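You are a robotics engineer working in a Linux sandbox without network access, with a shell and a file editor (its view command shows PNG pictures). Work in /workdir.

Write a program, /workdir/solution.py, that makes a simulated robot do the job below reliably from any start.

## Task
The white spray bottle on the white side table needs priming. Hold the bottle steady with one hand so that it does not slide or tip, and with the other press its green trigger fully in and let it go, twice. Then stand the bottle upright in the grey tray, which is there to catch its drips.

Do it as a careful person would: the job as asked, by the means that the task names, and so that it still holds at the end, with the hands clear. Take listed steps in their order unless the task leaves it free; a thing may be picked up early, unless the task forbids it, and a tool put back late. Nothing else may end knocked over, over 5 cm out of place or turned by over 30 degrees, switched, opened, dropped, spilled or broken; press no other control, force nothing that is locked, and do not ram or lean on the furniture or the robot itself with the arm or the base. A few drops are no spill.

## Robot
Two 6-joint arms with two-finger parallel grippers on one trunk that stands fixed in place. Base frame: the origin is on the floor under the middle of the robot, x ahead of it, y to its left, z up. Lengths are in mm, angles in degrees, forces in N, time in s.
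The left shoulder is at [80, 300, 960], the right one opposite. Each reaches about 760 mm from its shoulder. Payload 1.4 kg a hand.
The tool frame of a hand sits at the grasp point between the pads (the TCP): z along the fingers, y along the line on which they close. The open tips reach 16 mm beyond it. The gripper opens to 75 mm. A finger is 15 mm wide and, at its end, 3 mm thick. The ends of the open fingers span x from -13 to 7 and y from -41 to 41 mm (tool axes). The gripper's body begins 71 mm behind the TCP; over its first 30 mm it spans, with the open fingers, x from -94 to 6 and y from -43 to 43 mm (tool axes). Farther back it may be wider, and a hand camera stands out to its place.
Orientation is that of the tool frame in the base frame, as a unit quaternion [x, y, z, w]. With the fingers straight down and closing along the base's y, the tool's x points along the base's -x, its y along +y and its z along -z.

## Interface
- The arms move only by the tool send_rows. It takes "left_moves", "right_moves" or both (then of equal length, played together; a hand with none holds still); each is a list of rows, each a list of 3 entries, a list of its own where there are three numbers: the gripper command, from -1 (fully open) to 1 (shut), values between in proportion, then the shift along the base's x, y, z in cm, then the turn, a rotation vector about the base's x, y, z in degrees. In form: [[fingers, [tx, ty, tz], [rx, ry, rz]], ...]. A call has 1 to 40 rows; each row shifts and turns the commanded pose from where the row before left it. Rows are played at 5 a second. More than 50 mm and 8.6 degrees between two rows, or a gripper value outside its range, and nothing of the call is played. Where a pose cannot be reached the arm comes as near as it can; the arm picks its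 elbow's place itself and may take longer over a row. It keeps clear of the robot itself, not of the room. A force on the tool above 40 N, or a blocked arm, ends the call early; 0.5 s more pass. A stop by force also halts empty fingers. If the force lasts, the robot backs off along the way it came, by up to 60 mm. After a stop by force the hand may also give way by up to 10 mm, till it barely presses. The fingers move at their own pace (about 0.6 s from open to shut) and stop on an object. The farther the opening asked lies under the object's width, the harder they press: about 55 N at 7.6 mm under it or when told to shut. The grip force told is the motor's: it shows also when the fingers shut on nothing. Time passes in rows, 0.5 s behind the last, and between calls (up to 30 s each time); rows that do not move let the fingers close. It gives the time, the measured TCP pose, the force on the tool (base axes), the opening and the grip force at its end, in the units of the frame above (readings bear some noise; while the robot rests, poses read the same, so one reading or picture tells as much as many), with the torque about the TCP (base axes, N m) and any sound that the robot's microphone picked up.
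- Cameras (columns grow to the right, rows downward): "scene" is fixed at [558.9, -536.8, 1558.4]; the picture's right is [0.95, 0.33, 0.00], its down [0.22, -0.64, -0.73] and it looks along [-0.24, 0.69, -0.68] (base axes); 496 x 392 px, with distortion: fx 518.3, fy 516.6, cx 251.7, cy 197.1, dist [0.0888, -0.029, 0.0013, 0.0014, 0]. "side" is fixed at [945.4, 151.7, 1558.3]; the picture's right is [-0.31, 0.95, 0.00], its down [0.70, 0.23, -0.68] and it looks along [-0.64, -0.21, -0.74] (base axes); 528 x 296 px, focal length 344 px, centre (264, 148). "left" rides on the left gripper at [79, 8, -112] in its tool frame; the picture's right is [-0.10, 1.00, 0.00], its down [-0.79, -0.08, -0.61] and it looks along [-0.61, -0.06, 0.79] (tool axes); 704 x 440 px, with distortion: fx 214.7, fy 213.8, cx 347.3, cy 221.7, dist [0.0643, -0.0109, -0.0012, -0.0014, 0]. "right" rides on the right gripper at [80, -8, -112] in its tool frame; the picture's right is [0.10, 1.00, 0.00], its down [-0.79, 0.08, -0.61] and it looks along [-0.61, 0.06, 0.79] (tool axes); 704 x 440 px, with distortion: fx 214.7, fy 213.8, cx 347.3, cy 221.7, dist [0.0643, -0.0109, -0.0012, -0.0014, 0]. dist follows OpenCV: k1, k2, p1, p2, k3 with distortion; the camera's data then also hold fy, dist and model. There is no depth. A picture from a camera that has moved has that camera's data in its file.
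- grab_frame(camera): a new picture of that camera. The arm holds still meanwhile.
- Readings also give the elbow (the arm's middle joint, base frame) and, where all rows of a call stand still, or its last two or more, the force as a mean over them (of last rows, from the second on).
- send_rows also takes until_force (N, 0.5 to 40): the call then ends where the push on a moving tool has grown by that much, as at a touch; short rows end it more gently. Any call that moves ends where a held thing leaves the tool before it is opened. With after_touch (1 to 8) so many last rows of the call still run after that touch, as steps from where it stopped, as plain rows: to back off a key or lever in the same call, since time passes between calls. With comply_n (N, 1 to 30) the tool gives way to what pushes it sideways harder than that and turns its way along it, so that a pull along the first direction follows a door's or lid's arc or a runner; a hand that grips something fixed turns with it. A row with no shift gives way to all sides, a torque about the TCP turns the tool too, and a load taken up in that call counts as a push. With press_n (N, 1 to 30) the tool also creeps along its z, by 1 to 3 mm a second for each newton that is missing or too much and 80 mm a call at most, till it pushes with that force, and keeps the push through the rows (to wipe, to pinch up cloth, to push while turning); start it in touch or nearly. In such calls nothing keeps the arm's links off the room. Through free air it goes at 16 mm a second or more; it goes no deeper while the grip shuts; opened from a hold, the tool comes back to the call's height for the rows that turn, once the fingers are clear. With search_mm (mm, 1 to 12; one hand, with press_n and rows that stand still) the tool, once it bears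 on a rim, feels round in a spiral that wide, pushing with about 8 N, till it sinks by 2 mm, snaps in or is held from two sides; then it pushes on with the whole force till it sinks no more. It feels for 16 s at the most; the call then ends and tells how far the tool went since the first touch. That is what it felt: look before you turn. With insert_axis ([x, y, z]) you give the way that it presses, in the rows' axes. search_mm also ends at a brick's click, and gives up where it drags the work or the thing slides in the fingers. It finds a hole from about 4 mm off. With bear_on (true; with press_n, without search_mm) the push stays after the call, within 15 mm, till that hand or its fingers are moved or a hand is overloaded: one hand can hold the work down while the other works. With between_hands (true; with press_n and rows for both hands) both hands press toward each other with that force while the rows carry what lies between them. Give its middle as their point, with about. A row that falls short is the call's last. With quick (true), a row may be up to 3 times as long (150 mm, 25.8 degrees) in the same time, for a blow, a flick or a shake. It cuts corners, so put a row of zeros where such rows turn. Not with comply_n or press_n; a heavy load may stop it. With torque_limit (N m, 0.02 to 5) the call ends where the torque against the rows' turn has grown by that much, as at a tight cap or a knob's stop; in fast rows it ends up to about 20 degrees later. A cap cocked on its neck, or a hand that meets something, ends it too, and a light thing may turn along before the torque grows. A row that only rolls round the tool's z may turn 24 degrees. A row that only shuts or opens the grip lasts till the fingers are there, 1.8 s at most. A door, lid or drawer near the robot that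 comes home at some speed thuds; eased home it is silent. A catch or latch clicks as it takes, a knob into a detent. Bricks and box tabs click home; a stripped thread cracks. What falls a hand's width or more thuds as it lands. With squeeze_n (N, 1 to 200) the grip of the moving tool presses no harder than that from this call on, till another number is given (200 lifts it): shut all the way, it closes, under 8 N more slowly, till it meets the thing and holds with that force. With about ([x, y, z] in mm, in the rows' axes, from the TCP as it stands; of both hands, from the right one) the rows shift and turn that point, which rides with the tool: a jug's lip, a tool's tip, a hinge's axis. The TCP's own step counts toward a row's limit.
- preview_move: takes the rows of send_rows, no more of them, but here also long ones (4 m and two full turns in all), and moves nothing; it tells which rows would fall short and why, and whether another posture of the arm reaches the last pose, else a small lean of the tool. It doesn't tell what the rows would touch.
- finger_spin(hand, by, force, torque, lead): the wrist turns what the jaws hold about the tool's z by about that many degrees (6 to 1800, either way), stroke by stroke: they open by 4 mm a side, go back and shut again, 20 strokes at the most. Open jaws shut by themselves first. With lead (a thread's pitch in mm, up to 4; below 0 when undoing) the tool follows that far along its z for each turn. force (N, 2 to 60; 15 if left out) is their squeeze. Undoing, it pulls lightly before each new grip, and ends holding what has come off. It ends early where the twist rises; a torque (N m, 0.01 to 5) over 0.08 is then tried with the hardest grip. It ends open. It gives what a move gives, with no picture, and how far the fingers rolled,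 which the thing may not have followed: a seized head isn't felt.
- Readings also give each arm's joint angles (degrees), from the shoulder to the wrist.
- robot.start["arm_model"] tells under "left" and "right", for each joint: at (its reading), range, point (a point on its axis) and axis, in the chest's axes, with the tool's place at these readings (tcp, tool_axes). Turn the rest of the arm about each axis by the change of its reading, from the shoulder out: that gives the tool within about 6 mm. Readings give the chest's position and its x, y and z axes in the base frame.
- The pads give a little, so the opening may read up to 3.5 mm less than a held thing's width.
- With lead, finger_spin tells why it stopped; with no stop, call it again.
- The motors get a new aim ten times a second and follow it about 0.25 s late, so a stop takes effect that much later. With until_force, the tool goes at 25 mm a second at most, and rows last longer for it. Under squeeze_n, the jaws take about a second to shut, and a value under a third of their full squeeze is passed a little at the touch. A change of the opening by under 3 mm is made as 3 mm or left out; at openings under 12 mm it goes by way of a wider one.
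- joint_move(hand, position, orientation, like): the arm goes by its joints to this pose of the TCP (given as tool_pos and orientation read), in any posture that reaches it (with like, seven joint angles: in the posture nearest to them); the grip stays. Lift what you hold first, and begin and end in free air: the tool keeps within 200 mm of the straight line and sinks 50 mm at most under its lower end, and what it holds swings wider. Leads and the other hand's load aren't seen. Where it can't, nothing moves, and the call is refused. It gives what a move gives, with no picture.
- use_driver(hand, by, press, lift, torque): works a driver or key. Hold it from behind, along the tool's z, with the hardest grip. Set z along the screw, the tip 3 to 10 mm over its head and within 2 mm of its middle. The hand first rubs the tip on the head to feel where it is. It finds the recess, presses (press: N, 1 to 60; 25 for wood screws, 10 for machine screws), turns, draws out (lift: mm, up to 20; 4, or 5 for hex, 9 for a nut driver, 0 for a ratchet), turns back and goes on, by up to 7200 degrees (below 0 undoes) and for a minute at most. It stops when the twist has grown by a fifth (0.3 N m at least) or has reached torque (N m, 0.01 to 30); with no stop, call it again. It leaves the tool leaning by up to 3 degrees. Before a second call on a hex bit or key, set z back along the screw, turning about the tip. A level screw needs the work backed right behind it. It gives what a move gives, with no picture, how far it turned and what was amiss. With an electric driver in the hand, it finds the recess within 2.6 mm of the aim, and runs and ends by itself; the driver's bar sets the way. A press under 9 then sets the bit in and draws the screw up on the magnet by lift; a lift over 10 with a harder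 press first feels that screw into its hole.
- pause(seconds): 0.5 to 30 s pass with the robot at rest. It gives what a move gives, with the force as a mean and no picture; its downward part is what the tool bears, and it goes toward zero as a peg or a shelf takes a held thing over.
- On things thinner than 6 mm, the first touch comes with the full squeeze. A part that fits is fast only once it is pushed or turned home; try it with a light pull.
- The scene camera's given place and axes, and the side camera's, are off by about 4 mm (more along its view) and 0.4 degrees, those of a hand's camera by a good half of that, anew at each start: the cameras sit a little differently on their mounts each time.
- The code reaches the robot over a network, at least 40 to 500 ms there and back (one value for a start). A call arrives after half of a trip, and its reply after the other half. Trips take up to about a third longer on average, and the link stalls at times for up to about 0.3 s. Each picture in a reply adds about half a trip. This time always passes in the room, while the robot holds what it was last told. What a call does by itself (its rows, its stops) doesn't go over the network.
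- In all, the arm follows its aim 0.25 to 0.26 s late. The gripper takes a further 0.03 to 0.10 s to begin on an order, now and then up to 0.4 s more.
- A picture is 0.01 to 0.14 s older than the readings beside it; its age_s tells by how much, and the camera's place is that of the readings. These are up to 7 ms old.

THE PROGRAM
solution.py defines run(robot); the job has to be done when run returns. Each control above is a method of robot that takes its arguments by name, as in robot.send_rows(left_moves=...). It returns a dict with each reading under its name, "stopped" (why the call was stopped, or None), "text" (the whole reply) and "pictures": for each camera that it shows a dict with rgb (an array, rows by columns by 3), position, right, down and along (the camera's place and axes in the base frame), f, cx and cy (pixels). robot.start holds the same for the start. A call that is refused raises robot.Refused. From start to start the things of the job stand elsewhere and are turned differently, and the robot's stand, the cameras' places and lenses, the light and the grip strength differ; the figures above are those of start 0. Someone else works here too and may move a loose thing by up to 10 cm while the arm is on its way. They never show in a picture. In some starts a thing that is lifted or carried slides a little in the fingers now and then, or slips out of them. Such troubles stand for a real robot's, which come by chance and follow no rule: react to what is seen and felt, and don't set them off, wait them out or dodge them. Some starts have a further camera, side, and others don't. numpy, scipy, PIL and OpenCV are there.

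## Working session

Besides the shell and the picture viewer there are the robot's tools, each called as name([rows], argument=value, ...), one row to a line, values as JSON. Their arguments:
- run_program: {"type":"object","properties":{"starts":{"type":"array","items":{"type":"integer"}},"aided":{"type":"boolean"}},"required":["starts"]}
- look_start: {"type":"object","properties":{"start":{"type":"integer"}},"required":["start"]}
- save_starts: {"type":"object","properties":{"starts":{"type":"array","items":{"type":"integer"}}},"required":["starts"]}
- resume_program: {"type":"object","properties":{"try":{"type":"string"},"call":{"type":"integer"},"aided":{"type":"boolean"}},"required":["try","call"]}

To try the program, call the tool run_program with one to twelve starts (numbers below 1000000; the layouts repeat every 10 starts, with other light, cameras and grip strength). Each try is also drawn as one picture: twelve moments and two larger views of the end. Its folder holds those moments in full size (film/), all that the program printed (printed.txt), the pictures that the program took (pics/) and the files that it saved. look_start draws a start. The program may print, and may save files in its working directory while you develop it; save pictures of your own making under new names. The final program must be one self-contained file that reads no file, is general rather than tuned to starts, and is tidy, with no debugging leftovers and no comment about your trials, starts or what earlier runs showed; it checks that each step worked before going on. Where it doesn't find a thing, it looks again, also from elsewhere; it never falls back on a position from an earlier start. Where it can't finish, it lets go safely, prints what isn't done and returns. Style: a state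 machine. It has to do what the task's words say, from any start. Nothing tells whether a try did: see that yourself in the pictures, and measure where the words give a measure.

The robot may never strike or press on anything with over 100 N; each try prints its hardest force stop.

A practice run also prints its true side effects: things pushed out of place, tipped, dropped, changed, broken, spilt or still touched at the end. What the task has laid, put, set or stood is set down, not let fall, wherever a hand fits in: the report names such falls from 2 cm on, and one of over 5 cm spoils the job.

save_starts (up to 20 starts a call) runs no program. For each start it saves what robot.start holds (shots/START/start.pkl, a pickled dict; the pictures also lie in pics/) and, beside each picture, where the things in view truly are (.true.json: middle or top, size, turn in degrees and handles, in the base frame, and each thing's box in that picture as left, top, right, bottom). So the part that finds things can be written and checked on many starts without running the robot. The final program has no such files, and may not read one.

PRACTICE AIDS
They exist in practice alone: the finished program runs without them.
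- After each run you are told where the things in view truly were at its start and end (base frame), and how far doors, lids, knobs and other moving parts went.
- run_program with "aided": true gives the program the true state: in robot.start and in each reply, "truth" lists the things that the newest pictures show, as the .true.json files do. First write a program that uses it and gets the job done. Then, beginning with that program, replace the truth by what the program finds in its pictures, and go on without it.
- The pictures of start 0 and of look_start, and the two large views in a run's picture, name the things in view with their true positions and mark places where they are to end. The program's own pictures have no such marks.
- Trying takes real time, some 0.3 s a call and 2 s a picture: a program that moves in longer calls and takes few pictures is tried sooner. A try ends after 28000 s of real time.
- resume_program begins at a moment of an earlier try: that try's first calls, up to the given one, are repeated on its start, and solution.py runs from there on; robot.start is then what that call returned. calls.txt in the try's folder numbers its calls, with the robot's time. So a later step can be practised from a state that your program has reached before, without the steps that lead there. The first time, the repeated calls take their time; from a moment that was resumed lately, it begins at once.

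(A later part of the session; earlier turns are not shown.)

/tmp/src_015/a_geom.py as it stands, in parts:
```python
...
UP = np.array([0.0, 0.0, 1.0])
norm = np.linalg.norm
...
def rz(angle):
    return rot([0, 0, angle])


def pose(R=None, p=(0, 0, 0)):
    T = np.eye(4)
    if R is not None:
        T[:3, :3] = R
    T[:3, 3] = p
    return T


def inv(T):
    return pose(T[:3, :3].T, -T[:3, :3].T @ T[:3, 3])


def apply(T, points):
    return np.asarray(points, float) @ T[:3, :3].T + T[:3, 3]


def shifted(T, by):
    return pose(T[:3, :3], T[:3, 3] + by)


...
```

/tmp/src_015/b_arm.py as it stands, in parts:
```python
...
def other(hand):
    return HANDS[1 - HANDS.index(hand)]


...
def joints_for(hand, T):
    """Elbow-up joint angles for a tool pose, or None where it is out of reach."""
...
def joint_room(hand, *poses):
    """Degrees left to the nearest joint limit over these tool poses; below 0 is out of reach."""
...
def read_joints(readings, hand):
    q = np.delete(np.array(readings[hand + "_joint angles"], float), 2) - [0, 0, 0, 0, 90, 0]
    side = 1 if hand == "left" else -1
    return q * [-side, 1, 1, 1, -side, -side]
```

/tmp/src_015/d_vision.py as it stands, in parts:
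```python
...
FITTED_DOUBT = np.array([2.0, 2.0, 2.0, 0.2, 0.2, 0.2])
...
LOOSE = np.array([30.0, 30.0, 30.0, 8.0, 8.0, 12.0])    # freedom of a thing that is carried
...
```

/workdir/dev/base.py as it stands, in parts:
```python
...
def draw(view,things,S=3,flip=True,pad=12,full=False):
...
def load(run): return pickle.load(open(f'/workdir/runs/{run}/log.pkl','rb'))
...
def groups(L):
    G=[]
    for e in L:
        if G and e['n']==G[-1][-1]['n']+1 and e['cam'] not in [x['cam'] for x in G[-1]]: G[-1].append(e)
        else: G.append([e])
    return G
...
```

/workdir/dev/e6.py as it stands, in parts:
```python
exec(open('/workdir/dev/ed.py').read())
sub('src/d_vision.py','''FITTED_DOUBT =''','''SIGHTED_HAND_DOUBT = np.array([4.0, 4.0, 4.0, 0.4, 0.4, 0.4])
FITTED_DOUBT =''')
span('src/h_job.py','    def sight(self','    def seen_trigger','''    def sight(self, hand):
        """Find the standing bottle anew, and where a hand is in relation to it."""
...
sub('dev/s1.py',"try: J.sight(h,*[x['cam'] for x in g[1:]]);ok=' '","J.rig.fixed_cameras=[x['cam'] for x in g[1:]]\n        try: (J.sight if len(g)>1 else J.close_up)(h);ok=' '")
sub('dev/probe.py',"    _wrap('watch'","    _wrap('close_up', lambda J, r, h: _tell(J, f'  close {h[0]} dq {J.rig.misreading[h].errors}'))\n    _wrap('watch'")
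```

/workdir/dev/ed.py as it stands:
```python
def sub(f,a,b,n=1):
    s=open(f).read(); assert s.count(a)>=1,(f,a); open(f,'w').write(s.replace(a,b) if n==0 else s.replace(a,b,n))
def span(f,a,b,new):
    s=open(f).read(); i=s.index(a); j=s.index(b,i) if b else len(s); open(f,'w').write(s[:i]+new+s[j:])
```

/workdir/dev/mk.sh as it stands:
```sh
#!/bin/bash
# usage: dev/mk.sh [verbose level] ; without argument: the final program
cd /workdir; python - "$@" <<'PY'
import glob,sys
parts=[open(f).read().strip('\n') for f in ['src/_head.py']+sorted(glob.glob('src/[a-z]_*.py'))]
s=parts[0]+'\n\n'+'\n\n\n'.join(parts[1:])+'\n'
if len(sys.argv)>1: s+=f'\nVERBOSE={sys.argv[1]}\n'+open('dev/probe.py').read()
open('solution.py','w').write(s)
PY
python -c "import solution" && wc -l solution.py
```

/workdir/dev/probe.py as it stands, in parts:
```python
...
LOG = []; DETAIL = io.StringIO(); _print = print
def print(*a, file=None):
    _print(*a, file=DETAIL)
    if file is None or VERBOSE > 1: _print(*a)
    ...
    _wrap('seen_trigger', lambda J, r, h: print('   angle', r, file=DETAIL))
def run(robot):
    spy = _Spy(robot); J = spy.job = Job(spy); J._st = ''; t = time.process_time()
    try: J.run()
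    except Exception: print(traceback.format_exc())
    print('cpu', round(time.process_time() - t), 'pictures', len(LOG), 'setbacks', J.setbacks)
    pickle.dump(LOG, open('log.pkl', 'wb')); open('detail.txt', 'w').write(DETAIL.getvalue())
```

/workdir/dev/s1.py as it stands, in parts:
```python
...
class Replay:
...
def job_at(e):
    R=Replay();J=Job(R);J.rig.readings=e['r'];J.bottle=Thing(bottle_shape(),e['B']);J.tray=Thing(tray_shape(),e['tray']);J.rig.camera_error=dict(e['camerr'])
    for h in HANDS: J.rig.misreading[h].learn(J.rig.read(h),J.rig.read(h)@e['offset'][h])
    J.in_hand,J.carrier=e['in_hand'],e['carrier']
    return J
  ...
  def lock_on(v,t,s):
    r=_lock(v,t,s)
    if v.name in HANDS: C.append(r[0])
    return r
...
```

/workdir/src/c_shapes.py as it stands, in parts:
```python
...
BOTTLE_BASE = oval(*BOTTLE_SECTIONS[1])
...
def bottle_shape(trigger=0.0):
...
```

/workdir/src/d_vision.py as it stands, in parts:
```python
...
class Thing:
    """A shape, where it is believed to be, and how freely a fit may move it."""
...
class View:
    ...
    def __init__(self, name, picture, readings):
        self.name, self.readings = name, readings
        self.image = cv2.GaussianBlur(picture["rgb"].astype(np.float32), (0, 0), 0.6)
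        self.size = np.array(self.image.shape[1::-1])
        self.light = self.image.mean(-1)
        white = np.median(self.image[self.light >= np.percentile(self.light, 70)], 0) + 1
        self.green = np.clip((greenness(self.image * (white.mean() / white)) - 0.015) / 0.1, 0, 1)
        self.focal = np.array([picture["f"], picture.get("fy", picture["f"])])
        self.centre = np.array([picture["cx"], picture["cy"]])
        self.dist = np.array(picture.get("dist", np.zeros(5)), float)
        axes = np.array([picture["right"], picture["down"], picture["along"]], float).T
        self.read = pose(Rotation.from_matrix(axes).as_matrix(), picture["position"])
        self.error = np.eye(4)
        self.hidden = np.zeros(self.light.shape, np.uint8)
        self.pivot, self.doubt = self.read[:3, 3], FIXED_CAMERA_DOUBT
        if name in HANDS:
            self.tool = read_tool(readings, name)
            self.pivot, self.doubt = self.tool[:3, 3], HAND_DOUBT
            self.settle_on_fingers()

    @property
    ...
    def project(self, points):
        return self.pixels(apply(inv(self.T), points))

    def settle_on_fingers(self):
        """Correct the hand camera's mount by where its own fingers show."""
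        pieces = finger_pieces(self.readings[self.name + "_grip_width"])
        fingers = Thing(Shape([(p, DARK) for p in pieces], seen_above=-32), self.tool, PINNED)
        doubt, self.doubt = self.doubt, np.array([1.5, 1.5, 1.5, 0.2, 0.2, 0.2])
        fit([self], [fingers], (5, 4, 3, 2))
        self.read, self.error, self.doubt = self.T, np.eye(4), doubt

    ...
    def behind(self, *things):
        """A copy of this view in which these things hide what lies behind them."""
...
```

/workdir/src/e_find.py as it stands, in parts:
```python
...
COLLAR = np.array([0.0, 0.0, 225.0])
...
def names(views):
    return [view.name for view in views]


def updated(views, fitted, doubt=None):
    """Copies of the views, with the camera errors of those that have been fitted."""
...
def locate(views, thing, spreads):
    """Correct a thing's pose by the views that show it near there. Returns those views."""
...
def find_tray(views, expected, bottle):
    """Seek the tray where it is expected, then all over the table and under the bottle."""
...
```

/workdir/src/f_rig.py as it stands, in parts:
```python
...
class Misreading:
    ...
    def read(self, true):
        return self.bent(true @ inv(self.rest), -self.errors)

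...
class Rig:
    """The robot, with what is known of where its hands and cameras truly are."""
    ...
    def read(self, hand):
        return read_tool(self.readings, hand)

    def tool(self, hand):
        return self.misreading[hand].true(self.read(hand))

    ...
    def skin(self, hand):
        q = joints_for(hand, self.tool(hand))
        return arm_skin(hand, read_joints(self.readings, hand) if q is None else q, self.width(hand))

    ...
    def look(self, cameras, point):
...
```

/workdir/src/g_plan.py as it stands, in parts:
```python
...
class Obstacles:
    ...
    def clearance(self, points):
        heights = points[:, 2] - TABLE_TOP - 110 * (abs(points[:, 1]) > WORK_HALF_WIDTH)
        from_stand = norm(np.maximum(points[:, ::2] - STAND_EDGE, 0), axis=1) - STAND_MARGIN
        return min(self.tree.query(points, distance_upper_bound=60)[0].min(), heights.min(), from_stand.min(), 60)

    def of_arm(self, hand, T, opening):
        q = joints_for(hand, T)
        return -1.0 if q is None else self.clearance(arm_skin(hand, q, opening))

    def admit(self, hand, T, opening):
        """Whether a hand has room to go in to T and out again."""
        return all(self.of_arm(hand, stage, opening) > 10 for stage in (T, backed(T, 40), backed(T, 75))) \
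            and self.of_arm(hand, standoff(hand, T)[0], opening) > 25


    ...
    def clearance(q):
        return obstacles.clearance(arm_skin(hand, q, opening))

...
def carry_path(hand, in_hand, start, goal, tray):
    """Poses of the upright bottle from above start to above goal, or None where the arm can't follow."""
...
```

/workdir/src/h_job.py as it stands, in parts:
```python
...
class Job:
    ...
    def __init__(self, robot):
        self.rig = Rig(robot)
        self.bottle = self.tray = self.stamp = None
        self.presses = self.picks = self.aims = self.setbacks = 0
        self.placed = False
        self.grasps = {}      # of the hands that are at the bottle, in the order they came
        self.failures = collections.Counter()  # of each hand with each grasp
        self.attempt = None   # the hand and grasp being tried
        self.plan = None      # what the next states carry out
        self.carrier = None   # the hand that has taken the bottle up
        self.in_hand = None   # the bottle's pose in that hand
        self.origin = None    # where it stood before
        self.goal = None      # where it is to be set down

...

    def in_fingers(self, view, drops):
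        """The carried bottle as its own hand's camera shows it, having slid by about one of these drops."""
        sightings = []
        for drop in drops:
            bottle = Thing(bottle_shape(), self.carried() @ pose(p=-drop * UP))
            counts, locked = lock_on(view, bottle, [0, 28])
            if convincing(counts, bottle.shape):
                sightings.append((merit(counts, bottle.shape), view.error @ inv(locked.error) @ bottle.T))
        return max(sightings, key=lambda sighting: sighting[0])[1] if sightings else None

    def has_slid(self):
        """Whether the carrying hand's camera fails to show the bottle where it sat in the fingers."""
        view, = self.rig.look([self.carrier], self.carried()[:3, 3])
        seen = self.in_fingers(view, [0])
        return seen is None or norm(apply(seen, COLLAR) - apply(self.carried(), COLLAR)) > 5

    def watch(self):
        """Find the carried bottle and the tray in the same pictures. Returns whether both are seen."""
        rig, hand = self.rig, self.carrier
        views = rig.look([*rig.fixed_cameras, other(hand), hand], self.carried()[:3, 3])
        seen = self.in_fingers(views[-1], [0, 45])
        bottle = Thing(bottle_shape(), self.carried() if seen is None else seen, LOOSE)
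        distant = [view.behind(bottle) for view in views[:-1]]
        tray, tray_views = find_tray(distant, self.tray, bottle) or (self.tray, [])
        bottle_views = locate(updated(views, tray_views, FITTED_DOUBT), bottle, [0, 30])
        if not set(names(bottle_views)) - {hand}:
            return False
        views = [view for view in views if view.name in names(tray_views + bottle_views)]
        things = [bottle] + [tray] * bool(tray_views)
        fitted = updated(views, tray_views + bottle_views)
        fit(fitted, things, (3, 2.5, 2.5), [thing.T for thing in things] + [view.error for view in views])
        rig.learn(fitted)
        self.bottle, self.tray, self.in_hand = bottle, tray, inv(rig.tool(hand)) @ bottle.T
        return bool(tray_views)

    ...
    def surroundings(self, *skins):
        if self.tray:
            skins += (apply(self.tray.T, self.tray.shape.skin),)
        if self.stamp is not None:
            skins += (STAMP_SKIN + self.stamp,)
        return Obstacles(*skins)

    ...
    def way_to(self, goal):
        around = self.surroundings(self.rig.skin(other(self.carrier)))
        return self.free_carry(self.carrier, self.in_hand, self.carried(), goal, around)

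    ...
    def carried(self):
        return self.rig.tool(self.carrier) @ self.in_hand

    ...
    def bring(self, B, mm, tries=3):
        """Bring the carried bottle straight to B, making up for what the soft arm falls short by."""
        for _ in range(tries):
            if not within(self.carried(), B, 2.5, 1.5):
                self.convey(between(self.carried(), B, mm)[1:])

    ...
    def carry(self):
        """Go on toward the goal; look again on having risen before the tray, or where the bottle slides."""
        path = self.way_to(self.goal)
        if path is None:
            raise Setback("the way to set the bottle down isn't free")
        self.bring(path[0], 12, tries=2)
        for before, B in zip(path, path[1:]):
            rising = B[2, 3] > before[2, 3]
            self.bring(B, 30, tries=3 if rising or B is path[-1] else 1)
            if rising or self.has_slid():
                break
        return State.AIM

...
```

```bash
cd /workdir && cat > dev/e7.py <<'EOF'
exec(open('/workdir/dev/ed.py').read())
sub('dev/probe.py',"def run(robot):\n    spy","""HOPS = []
_hop = Rig.hop
def _logged_hop(rig, hand, command, expected):
    q0 = read_joints(rig.readings, hand); c0 = joints_for(hand, rig.command[hand]) if hand in rig.command else None
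    try: _hop(rig, hand, command, expected)
    finally: HOPS.append(dict(n=rig.robot.n, st=rig.robot.job._st, hand=hand, q0=q0, c0=c0, c=joints_for(hand, command), want=joints_for(hand, expected), q=read_joints(rig.readings, hand), in_hand=rig.robot.job.in_hand, t=rig.readings['time']))
Rig.hop = _logged_hop
def run(robot):
    spy""")
sub('dev/probe.py',"pickle.dump(LOG, open('log.pkl', 'wb'));","pickle.dump(LOG, open('log.pkl', 'wb')); pickle.dump(HOPS, open('hops.pkl', 'wb'));")
EOF
python dev/e7.py; cat > dev/s2.py <<'EOF'
"""replay of has_slid"""
exec(open('/workdir/dev/s1.py').read().split("if __name__")[0])
for run in sys.argv[1:]:
    out=[]
    for g in groups(load(run)):
        e=g[0]
        if e['state']!='carry': continue
        J=job_at(e);J.rig.robot.g={e['cam']:e};v,=J.rig.look([J.carrier],J.carried()[:3,3]);b=Thing(bottle_shape(),J.carried())
        c,l=lock_on(v,b,[0,28]);T=v.error@inv(l.error)@b.T
        out.append(f"{e['n']}:{c[0]/c[1]:.2f}/{c[1]:.0f},{norm(apply(T,COLLAR)-apply(b.T,COLLAR)):.0f}")
    print(run,*out)
EOF
python dev/s2.py 019_start4 019_start9 018_start0 019_start8 019_start5; python - <<'EOF'
exec(open('/workdir/dev/s1.py').read().split("if __name__")[0])
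L=load('019_start8');e=[x for x in L if x['n']>301][0];J=job_at(e);h=J.carrier
goal=pose(rz(59),(631.2,-21.6,823));print(J.way_to(goal) is None)
path=carry_path(h,J.in_hand,J.carried(),goal,J.tray.T);print(path is None, joint_room(h,goal@inv(J.in_hand)),joints_for(h,goal@inv(J.in_hand)))
A=J.surroundings(J.rig.skin(other(h)));print(A.admit(h,goal@inv(J.in_hand),60))
if path: print([round(A.clearance(apply(B,BOTTLE_BASE))) for B in path],[round(A.of_arm(h,B@inv(J.in_hand),30)) for B in path])
EOF
```

```text
019_start4 100:0.59/83,0 102:0.55/85,1 111:0.61/82,1 117:0.58/84,1 119:0.53/86,3 142:0.56/88,0 144:0.58/88,0 146:0.61/86,0 148:0.61/86,1 150:0.59/85,0 152:0.62/88,0 154:0.60/86,3 156:0.60/86,0
019_start9 111:0.36/129,8 118:0.34/126,5 125:0.37/130,9 132:0.41/128,9 139:0.33/128,7 145:0.44/130,8 156:0.45/133,9 164:0.41/133,6 172:0.42/130,12 179:0.34/133,11 185:0.43/132,9 193:0.42/130,10
018_start0 99:0.67/84,0 101:0.70/87,0 103:0.50/104,8 110:0.48/104,5 174:0.39/87,9 182:0.56/88,4 184:0.57/84,4 186:0.55/84,5 188:0.59/86,4 190:0.66/87,4 192:0.58/88,4 194:0.56/90,4 202:0.64/84,4 223:0.66/86,0 225:0.62/90,1 227:0.65/85,4 229:0.62/92,1 231:0.67/86,1 233:0.70/88,1 235:0.70/86,1 238:0.62/87,0
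019_start8 107:0.64/90,0 109:0.49/91,0 218:0.49/92,2 227:0.51/89,2 235:0.28/92,17 244:0.32/95,16 253:0.33/88,15 261:0.39/86,5 270:0.28/96,15 279:0.42/88,23 297:0.32/80,5 311:0.40/87,17 319:0.41/84,6 326:0.42/79,6 412:0.43/102,5 420:0.47/108,13 428:0.54/105,13 436:0.55/108,13 443:0.59/104,1 445:0.53/107,1 452:0.58/106,0 454:0.60/106,0 456:0.58/106,0 459:0.57/106,0
019_start5 103:0.57/122,0 105:0.65/122,1 107:0.60/123,1 109:0.59/124,1 111:0.56/122,1 119:0.59/124,0 121:0.59/124,0 123:0.59/123,0 125:0.61/121,1
False
False 21.42423397370363 [ 18.3  50.1  45.4  24.4 -38.2 -17.2]
True
[29, 22, 19, 19, 19, 19, 19, 19, 19] [60, 60, 60, 60, 60, 60, 60, 60, 60]
```

```bash
cd /workdir && cat > dev/q5.py <<'EOF'
exec(open('/workdir/dev/s1.py').read().split("if __name__")[0])
ims=[];ms=[]
for run,ns in (('019_start8',(227,235,279,412)),('019_start9',(111,172)),('018_start0',(174,)),('019_start5',(103,))):
    L={e['n']:e for e in load(run)}
    for n in ns:
        e=L[n];J=job_at(e);J.rig.robot.g={e['cam']:e};v,=J.rig.look([J.carrier],J.carried()[:3,3]);b=Thing(bottle_shape(),J.carried())
        ims.append(draw(v,[b],S=1,full=True)[60:,230:-230]);ms.append(cv2.cvtColor((v.green[::-1,::-1][60:,230:-230]*255).astype(np.uint8),cv2.COLOR_GRAY2BGR))
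cv2.imwrite('pics/q5.png',np.vstack([np.hstack(ims),np.hstack(ms)]))
EOF
python dev/q5.py
```

```text
(no output)
```

View /workdir/pics/q5.png

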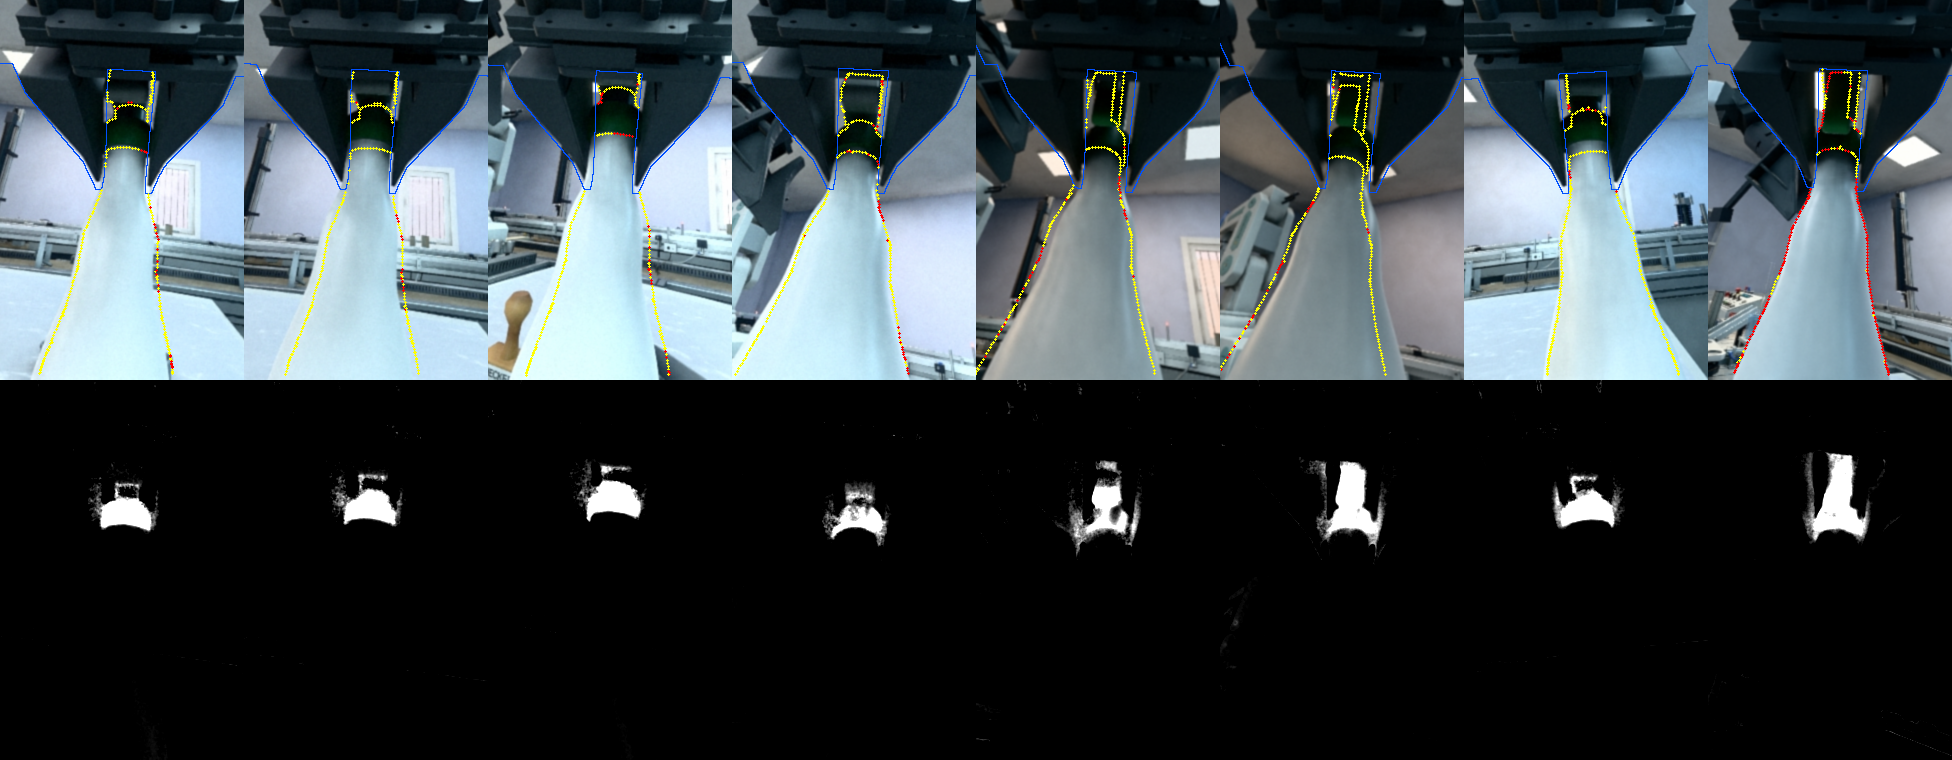

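```bash
cd /workdir && cat > dev/e8.py <<'EOF'
exec(open('/workdir/dev/ed.py').read())
span('src/h_job.py','    def in_fingers','        views = [view for view in views if view.name in names(tray_views + bottle_views)]','''    def has_slid(self):
        """Whether the bottle shows elsewhere between the fingers than when it was last watched."""
        view, = self.rig.look([self.carrier], self.carried()[:3, 3])
        likeness = cv2.matchTemplate(between_fingers(view), self.grip_picture[12:-12], cv2.TM_CCOEFF_NORMED)
        return abs(np.argmax(likeness) - 12) > 2 or likeness.max() < 0.8

    def watch(self):
        """Find the carried bottle and the tray in the same pictures. Returns whether both are seen."""
        rig, hand = self.rig, self.carrier
        views = rig.look([*rig.fixed_cameras, other(hand), hand], self.carried()[:3, 3])
        self.grip_picture = between_fingers(views[-1])
        bottle = Thing(bottle_shape(), self.carried())
        tray, tray_views = find_tray([view.behind(bottle) for view in views[:-1]], self.tray, bottle) or (self.tray, [])
        for drop in (0, 40):
            bottle = Thing(bottle_shape(), shifted(self.carried(), -drop * UP), LOOSE)
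            bottle_views = locate(updated(views, tray_views, FITTED_DOUBT), bottle, [0, 30])
            if set(names(bottle_views)) - {hand}:
                break
        else:
            return False
''')
sub('src/h_job.py','''        self.origin = None ''','''        self.grip_picture = None  # what that hand's camera showed between the fingers
        self.origin = None ''')
sub('src/h_job.py','''        self.bring(path[0], 12, tries=2)
''','''        if self.carried()[2, 3] < path[0][2, 3] - 7:
            self.bring(path[0], 12, tries=2)
''')
open('src/e_find.py','a').write('''

def between_fingers(view):
    """The brightness down the strip of a hand's picture that lies between its fingers."""
    u, v = np.round(view.project(view.error[:3] @ view.tool[:, 3])).astype(int)
    return np.log(view.light[v - 50:v + 50, u - 8:u + 8].mean(1) + 10)
''')
EOF
python dev/e8.py; cat > dev/s2.py <<'EOF'
"""replay of has_slid"""
exec(open('/workdir/dev/s1.py').read().split("if __name__")[0])
for run in sys.argv[1:]:
    out=[];ref=None
    for e in load(run):
        if e['cam']!=e['carrier']: continue
        J=job_at(e);J.rig.robot.g={e['cam']:e};v,=J.rig.look([J.carrier],J.carried()[:3,3]);p=between_fingers(v)
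        if e['state']!='carry': ref=p;continue
        m=cv2.matchTemplate(p,ref[12:-12],cv2.TM_CCOEFF_NORMED);out.append(f"{e['n']}:{np.argmax(m)-12},{m.max():.2f}")
    print(run,*out)
EOF
python dev/s2.py 019_start4 019_start9 018_start0 019_start8 019_start5 018_start6
```

```text
019_start4 100:0,1.00 102:0,1.00 111:0,1.00 117:0,1.00 119:-1,1.00 142:0,1.00 144:-1,1.00 146:0,1.00 148:0,1.00 150:0,1.00 152:0,1.00 154:0,1.00 156:0,1.00
019_start9 111:-1,1.00 118:-1,1.00 125:0,1.00 132:1,1.00 139:-1,1.00 145:1,1.00 156:1,1.00 164:-2,1.00 172:2,1.00 179:-4,1.00 185:-1,1.00 193:0,1.00
018_start0 99:0,1.00 101:0,1.00 103:0,1.00 110:0,1.00 174:5,1.00 182:0,1.00 184:-1,1.00 186:0,1.00 188:0,1.00 190:0,1.00 192:0,1.00 194:-1,1.00 202:0,1.00 223:0,1.00 225:0,1.00 227:0,1.00 229:-1,1.00 231:-1,1.00 233:-1,1.00 235:-1,1.00 238:-1,1.00
019_start8 107:-1,1.00 109:-1,1.00 218:0,1.00 227:0,1.00 235:6,1.00 244:0,1.00 253:0,1.00 261:0,1.00 270:6,1.00 279:1,1.00 297:0,1.00 311:-1,1.00 319:0,1.00 326:1,1.00 412:2,1.00 420:-1,1.00 428:1,1.00 436:-2,1.00 443:1,1.00 445:1,1.00 452:-1,1.00 454:-2,1.00 456:-1,1.00 459:-2,1.00
019_start5 103:0,1.00 105:0,1.00 107:0,1.00 109:-1,1.00 111:-1,1.00 119:0,1.00 121:0,0.99 123:0,1.00 125:0,0.99
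018_start6 95:0,1.00 103:1,0.99 110:0,1.00 116:0,1.00 122:0,1.00 124:0,1.00 126:0,1.00 128:-2,0.99 130:-1,1.00 188:0,1.00 197:0,1.00 205:0,1.00 212:0,1.00 219:0,1.00 226:0,1.00 232:0,1.00 238:0,1.00 244:0,1.00 269:0,1.00 271:0,1.00 273:0,1.00 275:0,1.00 277:0,0.99 279:0,0.99 281:0,0.99 289:0,1.00
```

```bash
cd /workdir && cat > dev/e9.py <<'EOF'
exec(open('/workdir/dev/ed.py').read())
sub('src/e_find.py',"u, v = np.round(view.project(view.error[:3] @ view.tool[:, 3])).astype(int)","u, v = view.tcp_pixel")
sub('src/d_vision.py',"""            self.settle_on_fingers()
""","""            self.tcp_pixel = np.round(self.project(self.pivot)).astype(int)
            self.settle_on_fingers()
""")
EOF
python dev/e9.py; python dev/s2.py 019_start9 019_start8; dev/mk.sh 1
```

```text
019_start9 111:-1,1.00 118:-4,1.00 125:2,1.00 132:2,1.00 139:0,1.00 145:0,1.00 156:0,1.00 164:-1,1.00 172:2,1.00 179:-3,1.00 185:-1,1.00 193:1,1.00
019_start8 107:1,1.00 109:0,1.00 218:0,1.00 227:0,1.00 235:4,1.00 244:1,1.00 253:0,1.00 261:1,1.00 270:6,1.00 279:-1,1.00 297:1,1.00 311:0,1.00 319:-1,1.00 326:2,1.00 412:1,1.00 420:-2,1.00 428:3,1.00 436:-5,1.00 443:3,1.00 445:3,1.00 452:0,1.00 454:1,1.00 456:0,1.00 459:-1,1.00
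1626 solution.py
```

run_program(starts=[1,7,2,3], aided=true)

```text
start 1: the program ran to its end; ended at 598 s after 405 calls; force stops 0; side effects: none; picture: runs/023_start1/film.png
truly, at the start (base frame, mm): spray bottle middle [396.0, -133.0, 955.0], turned 163.0 degrees; spray bottle trigger middle [432.0, -143.0, 1045.0], turned to -0.0 degrees (shut 0.0, open 20.0); housing tray top [436.0, 220.0, 823.0], turned -90.0 degrees; housing tray middle [436.0, 220.0, 834.0], turned -90.0 degrees; rubber stamp middle [586.0, 240.0, 859.0], turned -90.0 degrees; workpiece pallet middle [532.0, 590.0, 823.0], turned -90.0 degrees
truly, at the end (base frame, mm): spray bottle middle [436.0, 225.0, 958.0], turned -90.0 degrees; spray bottle trigger middle [437.0, 262.0, 1048.0], turned to -0.0 degrees (shut 0.0, open 20.0); housing tray top [436.0, 220.0, 823.0], turned -90.0 degrees; housing tray middle [436.0, 220.0, 834.0], turned -90.0 degrees; rubber stamp middle [586.0, 240.0, 859.0], turned -90.0 degrees
truly, parts that move: spray bottle trigger turns from 0 (shut) to 20 (open) degrees: -0 at the start, -0 to 20 on the way, -0 at the end
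#8 plan right az0/p30/w56 az-90/p10/w30
LET_GO: the bottle has shifted before the left hand
#65 plan right az0/p30/w56 az-90/p10/w30
PRESS: the trigger didn't go fully in
#124 plan right az0/p30/w56 az-90/p5/w30
#179 plan right az0/p20/w30 (array([437. , 217. , 823.1]), 82)
CARRY: the bottle has slipped from the right hand
LIFT: the right arm stopped (stopped (right hand): the held thing left the tool; the commanded pose is now the measured one)
#258 plan right az0/p10/w30 (array([436.8, 219.4, 823.1]), 89)
Done: the bottle is primed and stands in the tray.
cpu 129 pictures 168 setbacks 4

start 7: the program ran to its end; ended at 488 s after 318 calls; force stops 0; side effects: none; picture: runs/023_start7/film.png
truly, at the start (base frame, mm): spray bottle middle [358.0, -114.0, 955.0], turned 165.0 degrees; spray bottle trigger middle [394.0, -123.0, 1045.0], turned to -0.0 degrees (shut 0.0, open 20.0); housing tray top [440.0, 47.0, 823.0], turned 154.0 degrees; rubber stamp middle [583.0, 190.0, 859.0], turned -90.0 degrees; housing tray middle [440.0, 47.0, 834.0], turned 154.0 degrees; workpiece pallet middle [532.0, 540.0, 823.0], turned -90.0 degrees; cylinder housing middle [698.0, 606.0, 825.0], turned -90.0 degrees
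truly, at the end (base frame, mm): spray bottle middle [440.0, 44.0, 958.0], turned 153.0 degrees; spray bottle trigger middle [473.0, 28.0, 1048.0], turned to -0.0 degrees (shut 0.0, open 20.0); housing tray top [440.0, 47.0, 823.0], turned 154.0 degrees; housing tray middle [440.0, 47.0, 834.0], turned 154.0 degrees; rubber stamp middle [583.0, 190.0, 859.0], turned -90.0 degrees
truly, parts that move: spray bottle trigger turns from 0 (shut) to 20 (open) degrees: -0 at the start, -0 to 20 on the way, -0 at the end
#8 plan right az0/p30/w56 az-90/p10/w30
PRESS: the trigger didn't go fully in
#63 plan left az0/p30/w56 az90/p10/w30
PRESS: the right arm stopped (stopped in row 5 (right hand): the held thing left the tool; the commanded pose is now the measured one)
#107 plan right az0/p25/w56 az-90/p10/w30
PRESS: the trigger didn't go fully in
#156 plan right az0/p25/w56 az-90/p5/w30
#212 plan left az0/p20/w30 (array([442.9,  47.1, 821.6]), -26)
Done: the bottle is primed and stands in the tray.
cpu 115 pictures 127 setbacks 3

start 2: the program ran to its end; ended at 252 s after 177 calls; force stops 0; side effects: none; picture: runs/023_start2/film.png
truly, at the start (base frame, mm): spray bottle middle [541.0, -108.0, 955.0], turned -169.0 degrees; spray bottle trigger middle [577.0, -100.0, 1045.0], turned to -0.0 degrees (shut 0.0, open 20.0); housing tray top [692.0, 35.0, 823.0], turned 34.0 degrees; rubber stamp middle [718.0, 204.0, 859.0], turned -90.0 degrees; housing tray middle [692.0, 35.0, 834.0], turned 34.0 degrees; workpiece pallet middle [632.0, 640.0, 823.0], turned -90.0 degrees
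truly, at the end (base frame, mm): spray bottle middle [697.0, 35.0, 958.0], turned -146.0 degrees; spray bottle trigger middle [728.0, 55.0, 1048.0], turned to -0.0 degrees (shut 0.0, open 20.0); housing tray top [692.0, 35.0, 823.0], turned 34.0 degrees
truly, parts that move: spray bottle trigger turns from 0 (shut) to 20 (open) degrees: -0 at the start, -0 to 20 on the way, -0 at the end
#8 plan right az0/p20/w56 az-100/p10/w30
#73 plan right az0/p-0/w30 (array([692.1,  34. , 822.8]), 34)
Done: the bottle is primed and stands in the tray.
cpu 59 pictures 72 setbacks 0

start 3: the program ran to its end; ended at 349 s after 249 calls; force stops 0; side effects: none; picture: runs/023_start3/film.png
truly, at the start (base frame, mm): spray bottle middle [478.0, 0.0, 955.0], turned 54.0 degrees; spray bottle trigger middle [456.0, -30.0, 1045.0], turned to -0.0 degrees (shut 0.0, open 20.0); housing tray top [711.0, 109.0, 823.0], turned -31.0 degrees; rubber stamp middle [718.0, 337.0, 859.0], turned -90.0 degrees; housing tray middle [711.0, 109.0, 834.0], turned -31.0 degrees; workpiece pallet middle [632.0, 640.0, 823.0], turned -90.0 degrees
truly, at the end (base frame, mm): spray bottle middle [713.0, 114.0, 958.0], turned -32.0 degrees; spray bottle trigger middle [682.0, 134.0, 1048.0], turned to -0.0 degrees (shut 0.0, open 20.0); housing tray top [711.0, 109.0, 823.0], turned -31.0 degrees
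truly, parts that move: spray bottle trigger turns from 0 (shut) to 20 (open) degrees: -0 at the start, -0 to 20 on the way, -0 at the end
#8 plan right az180/p30/w23 az90/p-0/w30
#70 plan right az180/p-0/w30 (array([547.1,  33.6, 820. ]), -171)
#148 plan left az180/p8/w30 (array([709.2, 110.1, 822.8]), 149)
Done: the bottle is primed and stands in the tray.
cpu 76 pictures 102 setbacks 0
```

```bash
cd /workdir && for r in 023_start1 023_start7; do grep -v "bring\|tray \[" runs/$r/detail.txt | sed -E 's/dq \[[^]]*\]( \[[^]]*\])?//; s/ +/ /g' | grep -v "close r.*w7[45].* f0.[0-9]$" | sed -n '/reach_trigger/,$p' | grep -B1 -A0 "reach_trigger\|press\|PRESS\|angle\|LET_GO\|let_go\|recover" | grep -v "^--" | head -26 | cut -c1-200; echo; done
```

```text
#38 70s reach_trigger B [ 394.6 -133.9 819.7] -16 t0.1 | true [ 393.8 -132.4 820. ] -16 t0 | r [ 0.2 1.5 -0.2] [0.4 0.4 0.2] w55.7 f53.2 | l [0.9 0.2 0.9] [-0.2 0.2 0.2] w74.9 f0.1
 angle None
#40 73s press B [ 394.6 -133.9 819.7] -16 t0.1 | true [ 391.8 -136.3 822. ] -17 t3 trig 20.0 | r [-1.5 0.8 1.1] [0.7 0. 1.4] w55.7 f53.4 | l [ 2.4 -12.4 1.3] [ 1.9 0.1 -6.2] w41.6 f51.9
LET_GO: the bottle has shifted before the left hand
#50 85s recover B [ 394.6 -133.9 819.7] -16 t0.1 | true [ 403.8 -140.3 822. ] -17 t4 | r [-4.5 0.1 1.7] [ 1.1 -0.7 1.3] w55.7 f52.7 | l [ 4.3 -1.2 1.5] [ 0.1 0.3 -0.5] w74.9 f0.2
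#104 180s close l B [ 394.5 -137.8 819.5] -16 t0.1 | true [ 394.8 -137.4 820. ] -16 t0 | r [-1.3 1.3 -0. ] [-0.3 0.1 0.5] w56.0 f53.0 | l [ 4.6 1.4 -0.7] [ 0.1 -0.3 -0.5] w74.9 f0.0
#106 183s reach_trigger B [ 394.5 -137.8 819.5] -16 t0.1 | true [ 394.8 -137.4 820. ] -16 t0 | r [-1.2 1.2 -0.1] [-0.3 0.1 0.5] w56.0 f52.5 | l [ 0.9 -0.2 0.3] [-0.1 -0. -0. ] w74.9 f0.1
 angle 0.0
PRESS: the trigger didn't go fully in
#109 188s recover B [ 394.5 -137.8 819.5] -16 t0.1 | true [ 396.8 -141.3 820. ] -17 t1 | r [-2.7 -0.7 1.3] [ 0.3 -0.2 1.1] w55.7 f52.9 | l [ 4.4 -10.6 1.6] [ 1.7 -0.2 -3.6] w30.1 f53.3
#156 277s close l B [ 393.8 -140.2 819.6] -17 t0.0 | true [ 394.8 -139.3 820. ] -17 t0 | r [ 0.1 -0.6 0.9] [-0.2 0.1 0.1] w55.7 f52.9 | l [-2.1 0.5 -0.1] [0.3 0.3 0.3] w74.6 f0.1
#158 280s reach_trigger B [ 393.8 -140.2 819.6] -17 t0.0 | true [ 394.8 -139.3 820. ] -17 t0 | r [ 0.1 -0.6 0.9] [-0.2 0.1 0.1] w55.7 f53.3 | l [0.7 0.6 0.5] [ 0. 0. -0.1] w74.6 f0.0
 angle 20.0
#160 282s press B [ 393.8 -140.2 819.6] -17 t0.0 | true [ 394.8 -141.3 820. ] -18 t1 trig 20.0 | r [-0.2 -0.5 1.2] [-0.1 -0. 0.8] w55.7 f53.4 | l [ 3.2 -6.8 -0. ] [ 1. 0.2 -4.6] w44.8 f52.8
#163 286s close l B [ 393.8 -140.2 819.6] -17 t0.0 | true [ 392.8 -139.3 821. ] -17 t1 | r [-0.3 -0.2 0.5] [-0.2 0. 0.3] w55.7 f52.9 | l [ 2.3 3.7 -0.6] [ 0.2 -0.3 -0.9] w74.6 f0.0
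 angle 0.0
#164 286s let_go B [ 393.8 -140.2 819.6] -17 t0.0 | true [ 392.8 -139.3 821. ] -17 t1 | r [-0.3 -0.2 0.5] [-0.2 0. 0.3] w55.7 f52.9 | l [ 2.3 3.7 -0.6] [ 0.2 -0.3 -0.9] w74.6 f0.0
CARRY: the bottle has slipped from the right hand
#240 401s recover B [423.7 66.9 821.6] 28 t4.5 | true [433.9 62. 822. ] 25 t6 | r [-62.8 -0.4 -1.6] [ 1.3 -2.3 5.4] w25.0 f53.0
LIFT: the right arm stopped (stopped (right hand): the held thing left the tool; the commanded pose is now the measured one)
#248 414s recover B [423.7 66.9 821.6] 28 t4.5 | true [428.9 84.1 820. ] 24 t0 | r [-135.8 8. -25. ] [ 1.1 -13.7 5.1] w0.0 f38.9

#39 68s reach_trigger B [ 358.2 -112.2 819.6] -15 t0.0 | true [ 355.8 -113.4 820. ] -15 t0 | r [ 1.1 -0.9 -0.7] [-0.1 0.2 -0.2] w55.9 f60.0 | l [1.3 1. 0.8] [-0.3 0.1 -0.1] w75.1 f0.1
 angle None
#41 70s press B [ 358.2 -112.2 819.6] -15 t0.0 | true [ 353.8 -115.4 822. ] -16 t4 trig 20.0 | r [-1.2 -0.8 0.7] [ 0.1 -0.3 1.4] w55.9 f59.0 | l [ 3. -13.7 0.5] [ 2.4 -0.1 -6. ] w41.1 f59.9
#44 74s close l B [ 358.2 -112.2 819.6] -15 t0.0 | true [ 353.8 -113.4 822. ] -15 t4 | r [-0.9 -0.4 0.4] [ 0.1 -0.1 0.9] w55.9 f59.9 | l [ 4.9 5.3 -0.7] [ 0.4 -0.9 -3.2] w74.7 f0.1
 angle 0.0
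#45 74s let_go B [ 358.2 -112.2 819.6] -15 t0.0 | true [ 353.8 -113.4 822. ] -15 t4 | r [-0.9 -0.4 0.4] [ 0.1 -0.1 0.9] w55.9 f59.9 | l [ 4.9 5.3 -0.7] [ 0.4 -0.9 -3.2] w74.7 f0.1
 angle None
PRESS: the trigger didn't go fully in
#48 80s recover B [ 358.2 -112.2 819.6] -15 t0.0 | true [ 357.8 -116.4 820. ] -16 t1 | r [-0.3 -1.5 1.2] [0.4 0.1 1.3] w55.9 f59.7 | l [ 5.1 -7.5 -0.1] [ 2.9 -1.2 -7.8] w29.6 f59.8
#82 147s sight r B [ 360.7 -115. 819.7] -16 t0.0 | true [ 357.8 -115.4 820. ] -15 t0 | l [-0.7 0.1 1.3] [0.4 0.1 0.2] w56.2 f59.2
#90 157s reach_trigger B [ 360.7 -115. 819.7] -16 t0.0 | true [ 357.8 -115.4 820. ] -15 t0 | l [-0.8 -0. 1.3] [0.4 0.1 0.2] w56.2 f60.1 | r [-0.1 -0.4 0.6] [ 0.2 0.4 -0.2] w74.7 f0.1
PRESS: the right arm stopped (stopped in row 5 (right hand): the held thing left the tool; the commanded pose is now the measured one)
#92 162s recover B [ 360.7 -115. 819.7] -16 t0.0 | true [ 360.8 -112.4 821. ] -15 t2 | l [-3. 0.6 3.4] [ 0.3 -0.3 -1.2] w56.2 f60.3 | r [ 5.4 14.5 1.4] [-2.2 0.2 5. ] w30.3 f60.0
#138 244s close l B [ 364.8 -113.7 819.9] -15 t0.0 | true [ 361.8 -114.4 820. ] -15 t0 | r [-1.7 -0.8 -0.4] [-0.2 -0. -0.2] w55.9 f60.7 | l [ 0.6 -0. 0.1] [ 0.1 -0.1 -0.1] w75.1 f0.1
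#138 244s reach_trigger B [ 364.8 -113.7 819.9] -15 t0.0 | true [ 361.8 -114.4 820. ] -15 t0 | r [-1.7 -0.8 -0.4] [-0.2 -0. -0.2] w55.9 f60.7 | l [ 0.6 -0. 0.1] [ 0.1 -0.1 -0.1] w75.1 f0.1
 angle 0.0
PRESS: the trigger didn't go fully in
#141 250s recover B [ 364.8 -113.7 819.9] -15 t0.0 | true [ 362.8 -119.4 821. ] -16 t2 | r [-3.7 -1.7 1.9] [ 0.4 -0.3 1.6] w55.9 f60.4 | l [ 3.6 -13.5 1.3] [ 2.3 -0.2 -5.9] w30.3 f59.8
#191 339s close l B [ 367. -115.2 819.9] -15 t0.0 | true [ 363.8 -116.4 820. ] -15 t0 | r [-2. -1.3 0. ] [ 0.2 -0.4 0.2] w55.9 f59.8 | l [0.6 0.3 0.9] [ 0.4 0.2 -0.2] w74.4 f0.1
#191 339s reach_trigger B [ 367. -115.2 819.9] -15 t0.0 | true [ 363.8 -116.4 820. ] -15 t0 | r [-2. -1.3 0. ] [ 0.2 -0.4 0.2] w55.9 f59.8 | l [0.6 0.3 0.9] [ 0.4 0.2 -0.2] w74.4 f0.1
 angle 20.0
#193 341s press B [ 367. -115.2 819.9] -15 t0.0 | true [ 364.8 -119.4 820. ] -16 t1 trig 20.0 | r [-2.5 -1.9 0.9] [ 0.4 -0.4 1.1] w55.9 f60.1 | l [ 2.1 -6.5 2.2] [ 1.2 0.4 -4.2] w45.1 f60.0
#196 345s close l B [ 367. -115.2 819.9] -15 t0.0 | true [ 363.8 -117.4 821. ] -15 t1 | r [-2.3 -1.5 0.3] [ 0.3 -0.5 0.6] w55.9 f60.1 | l [0.9 2.2 0. ] [ 0.2 -0. -0.8] w75.1 f0.0
 angle 0.0
#197 345s let_go B [ 367. -115.2 819.9] -15 t0.0 | true [ 363.8 -117.4 821. ] -15 t1 | r [-2.3 -1.5 0.3] [ 0.3 -0.5 0.6] w55.9 f60.1 | l [0.9 2.2 0. ] [ 0.2 -0. -0.8] w75.1 f0.0
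```

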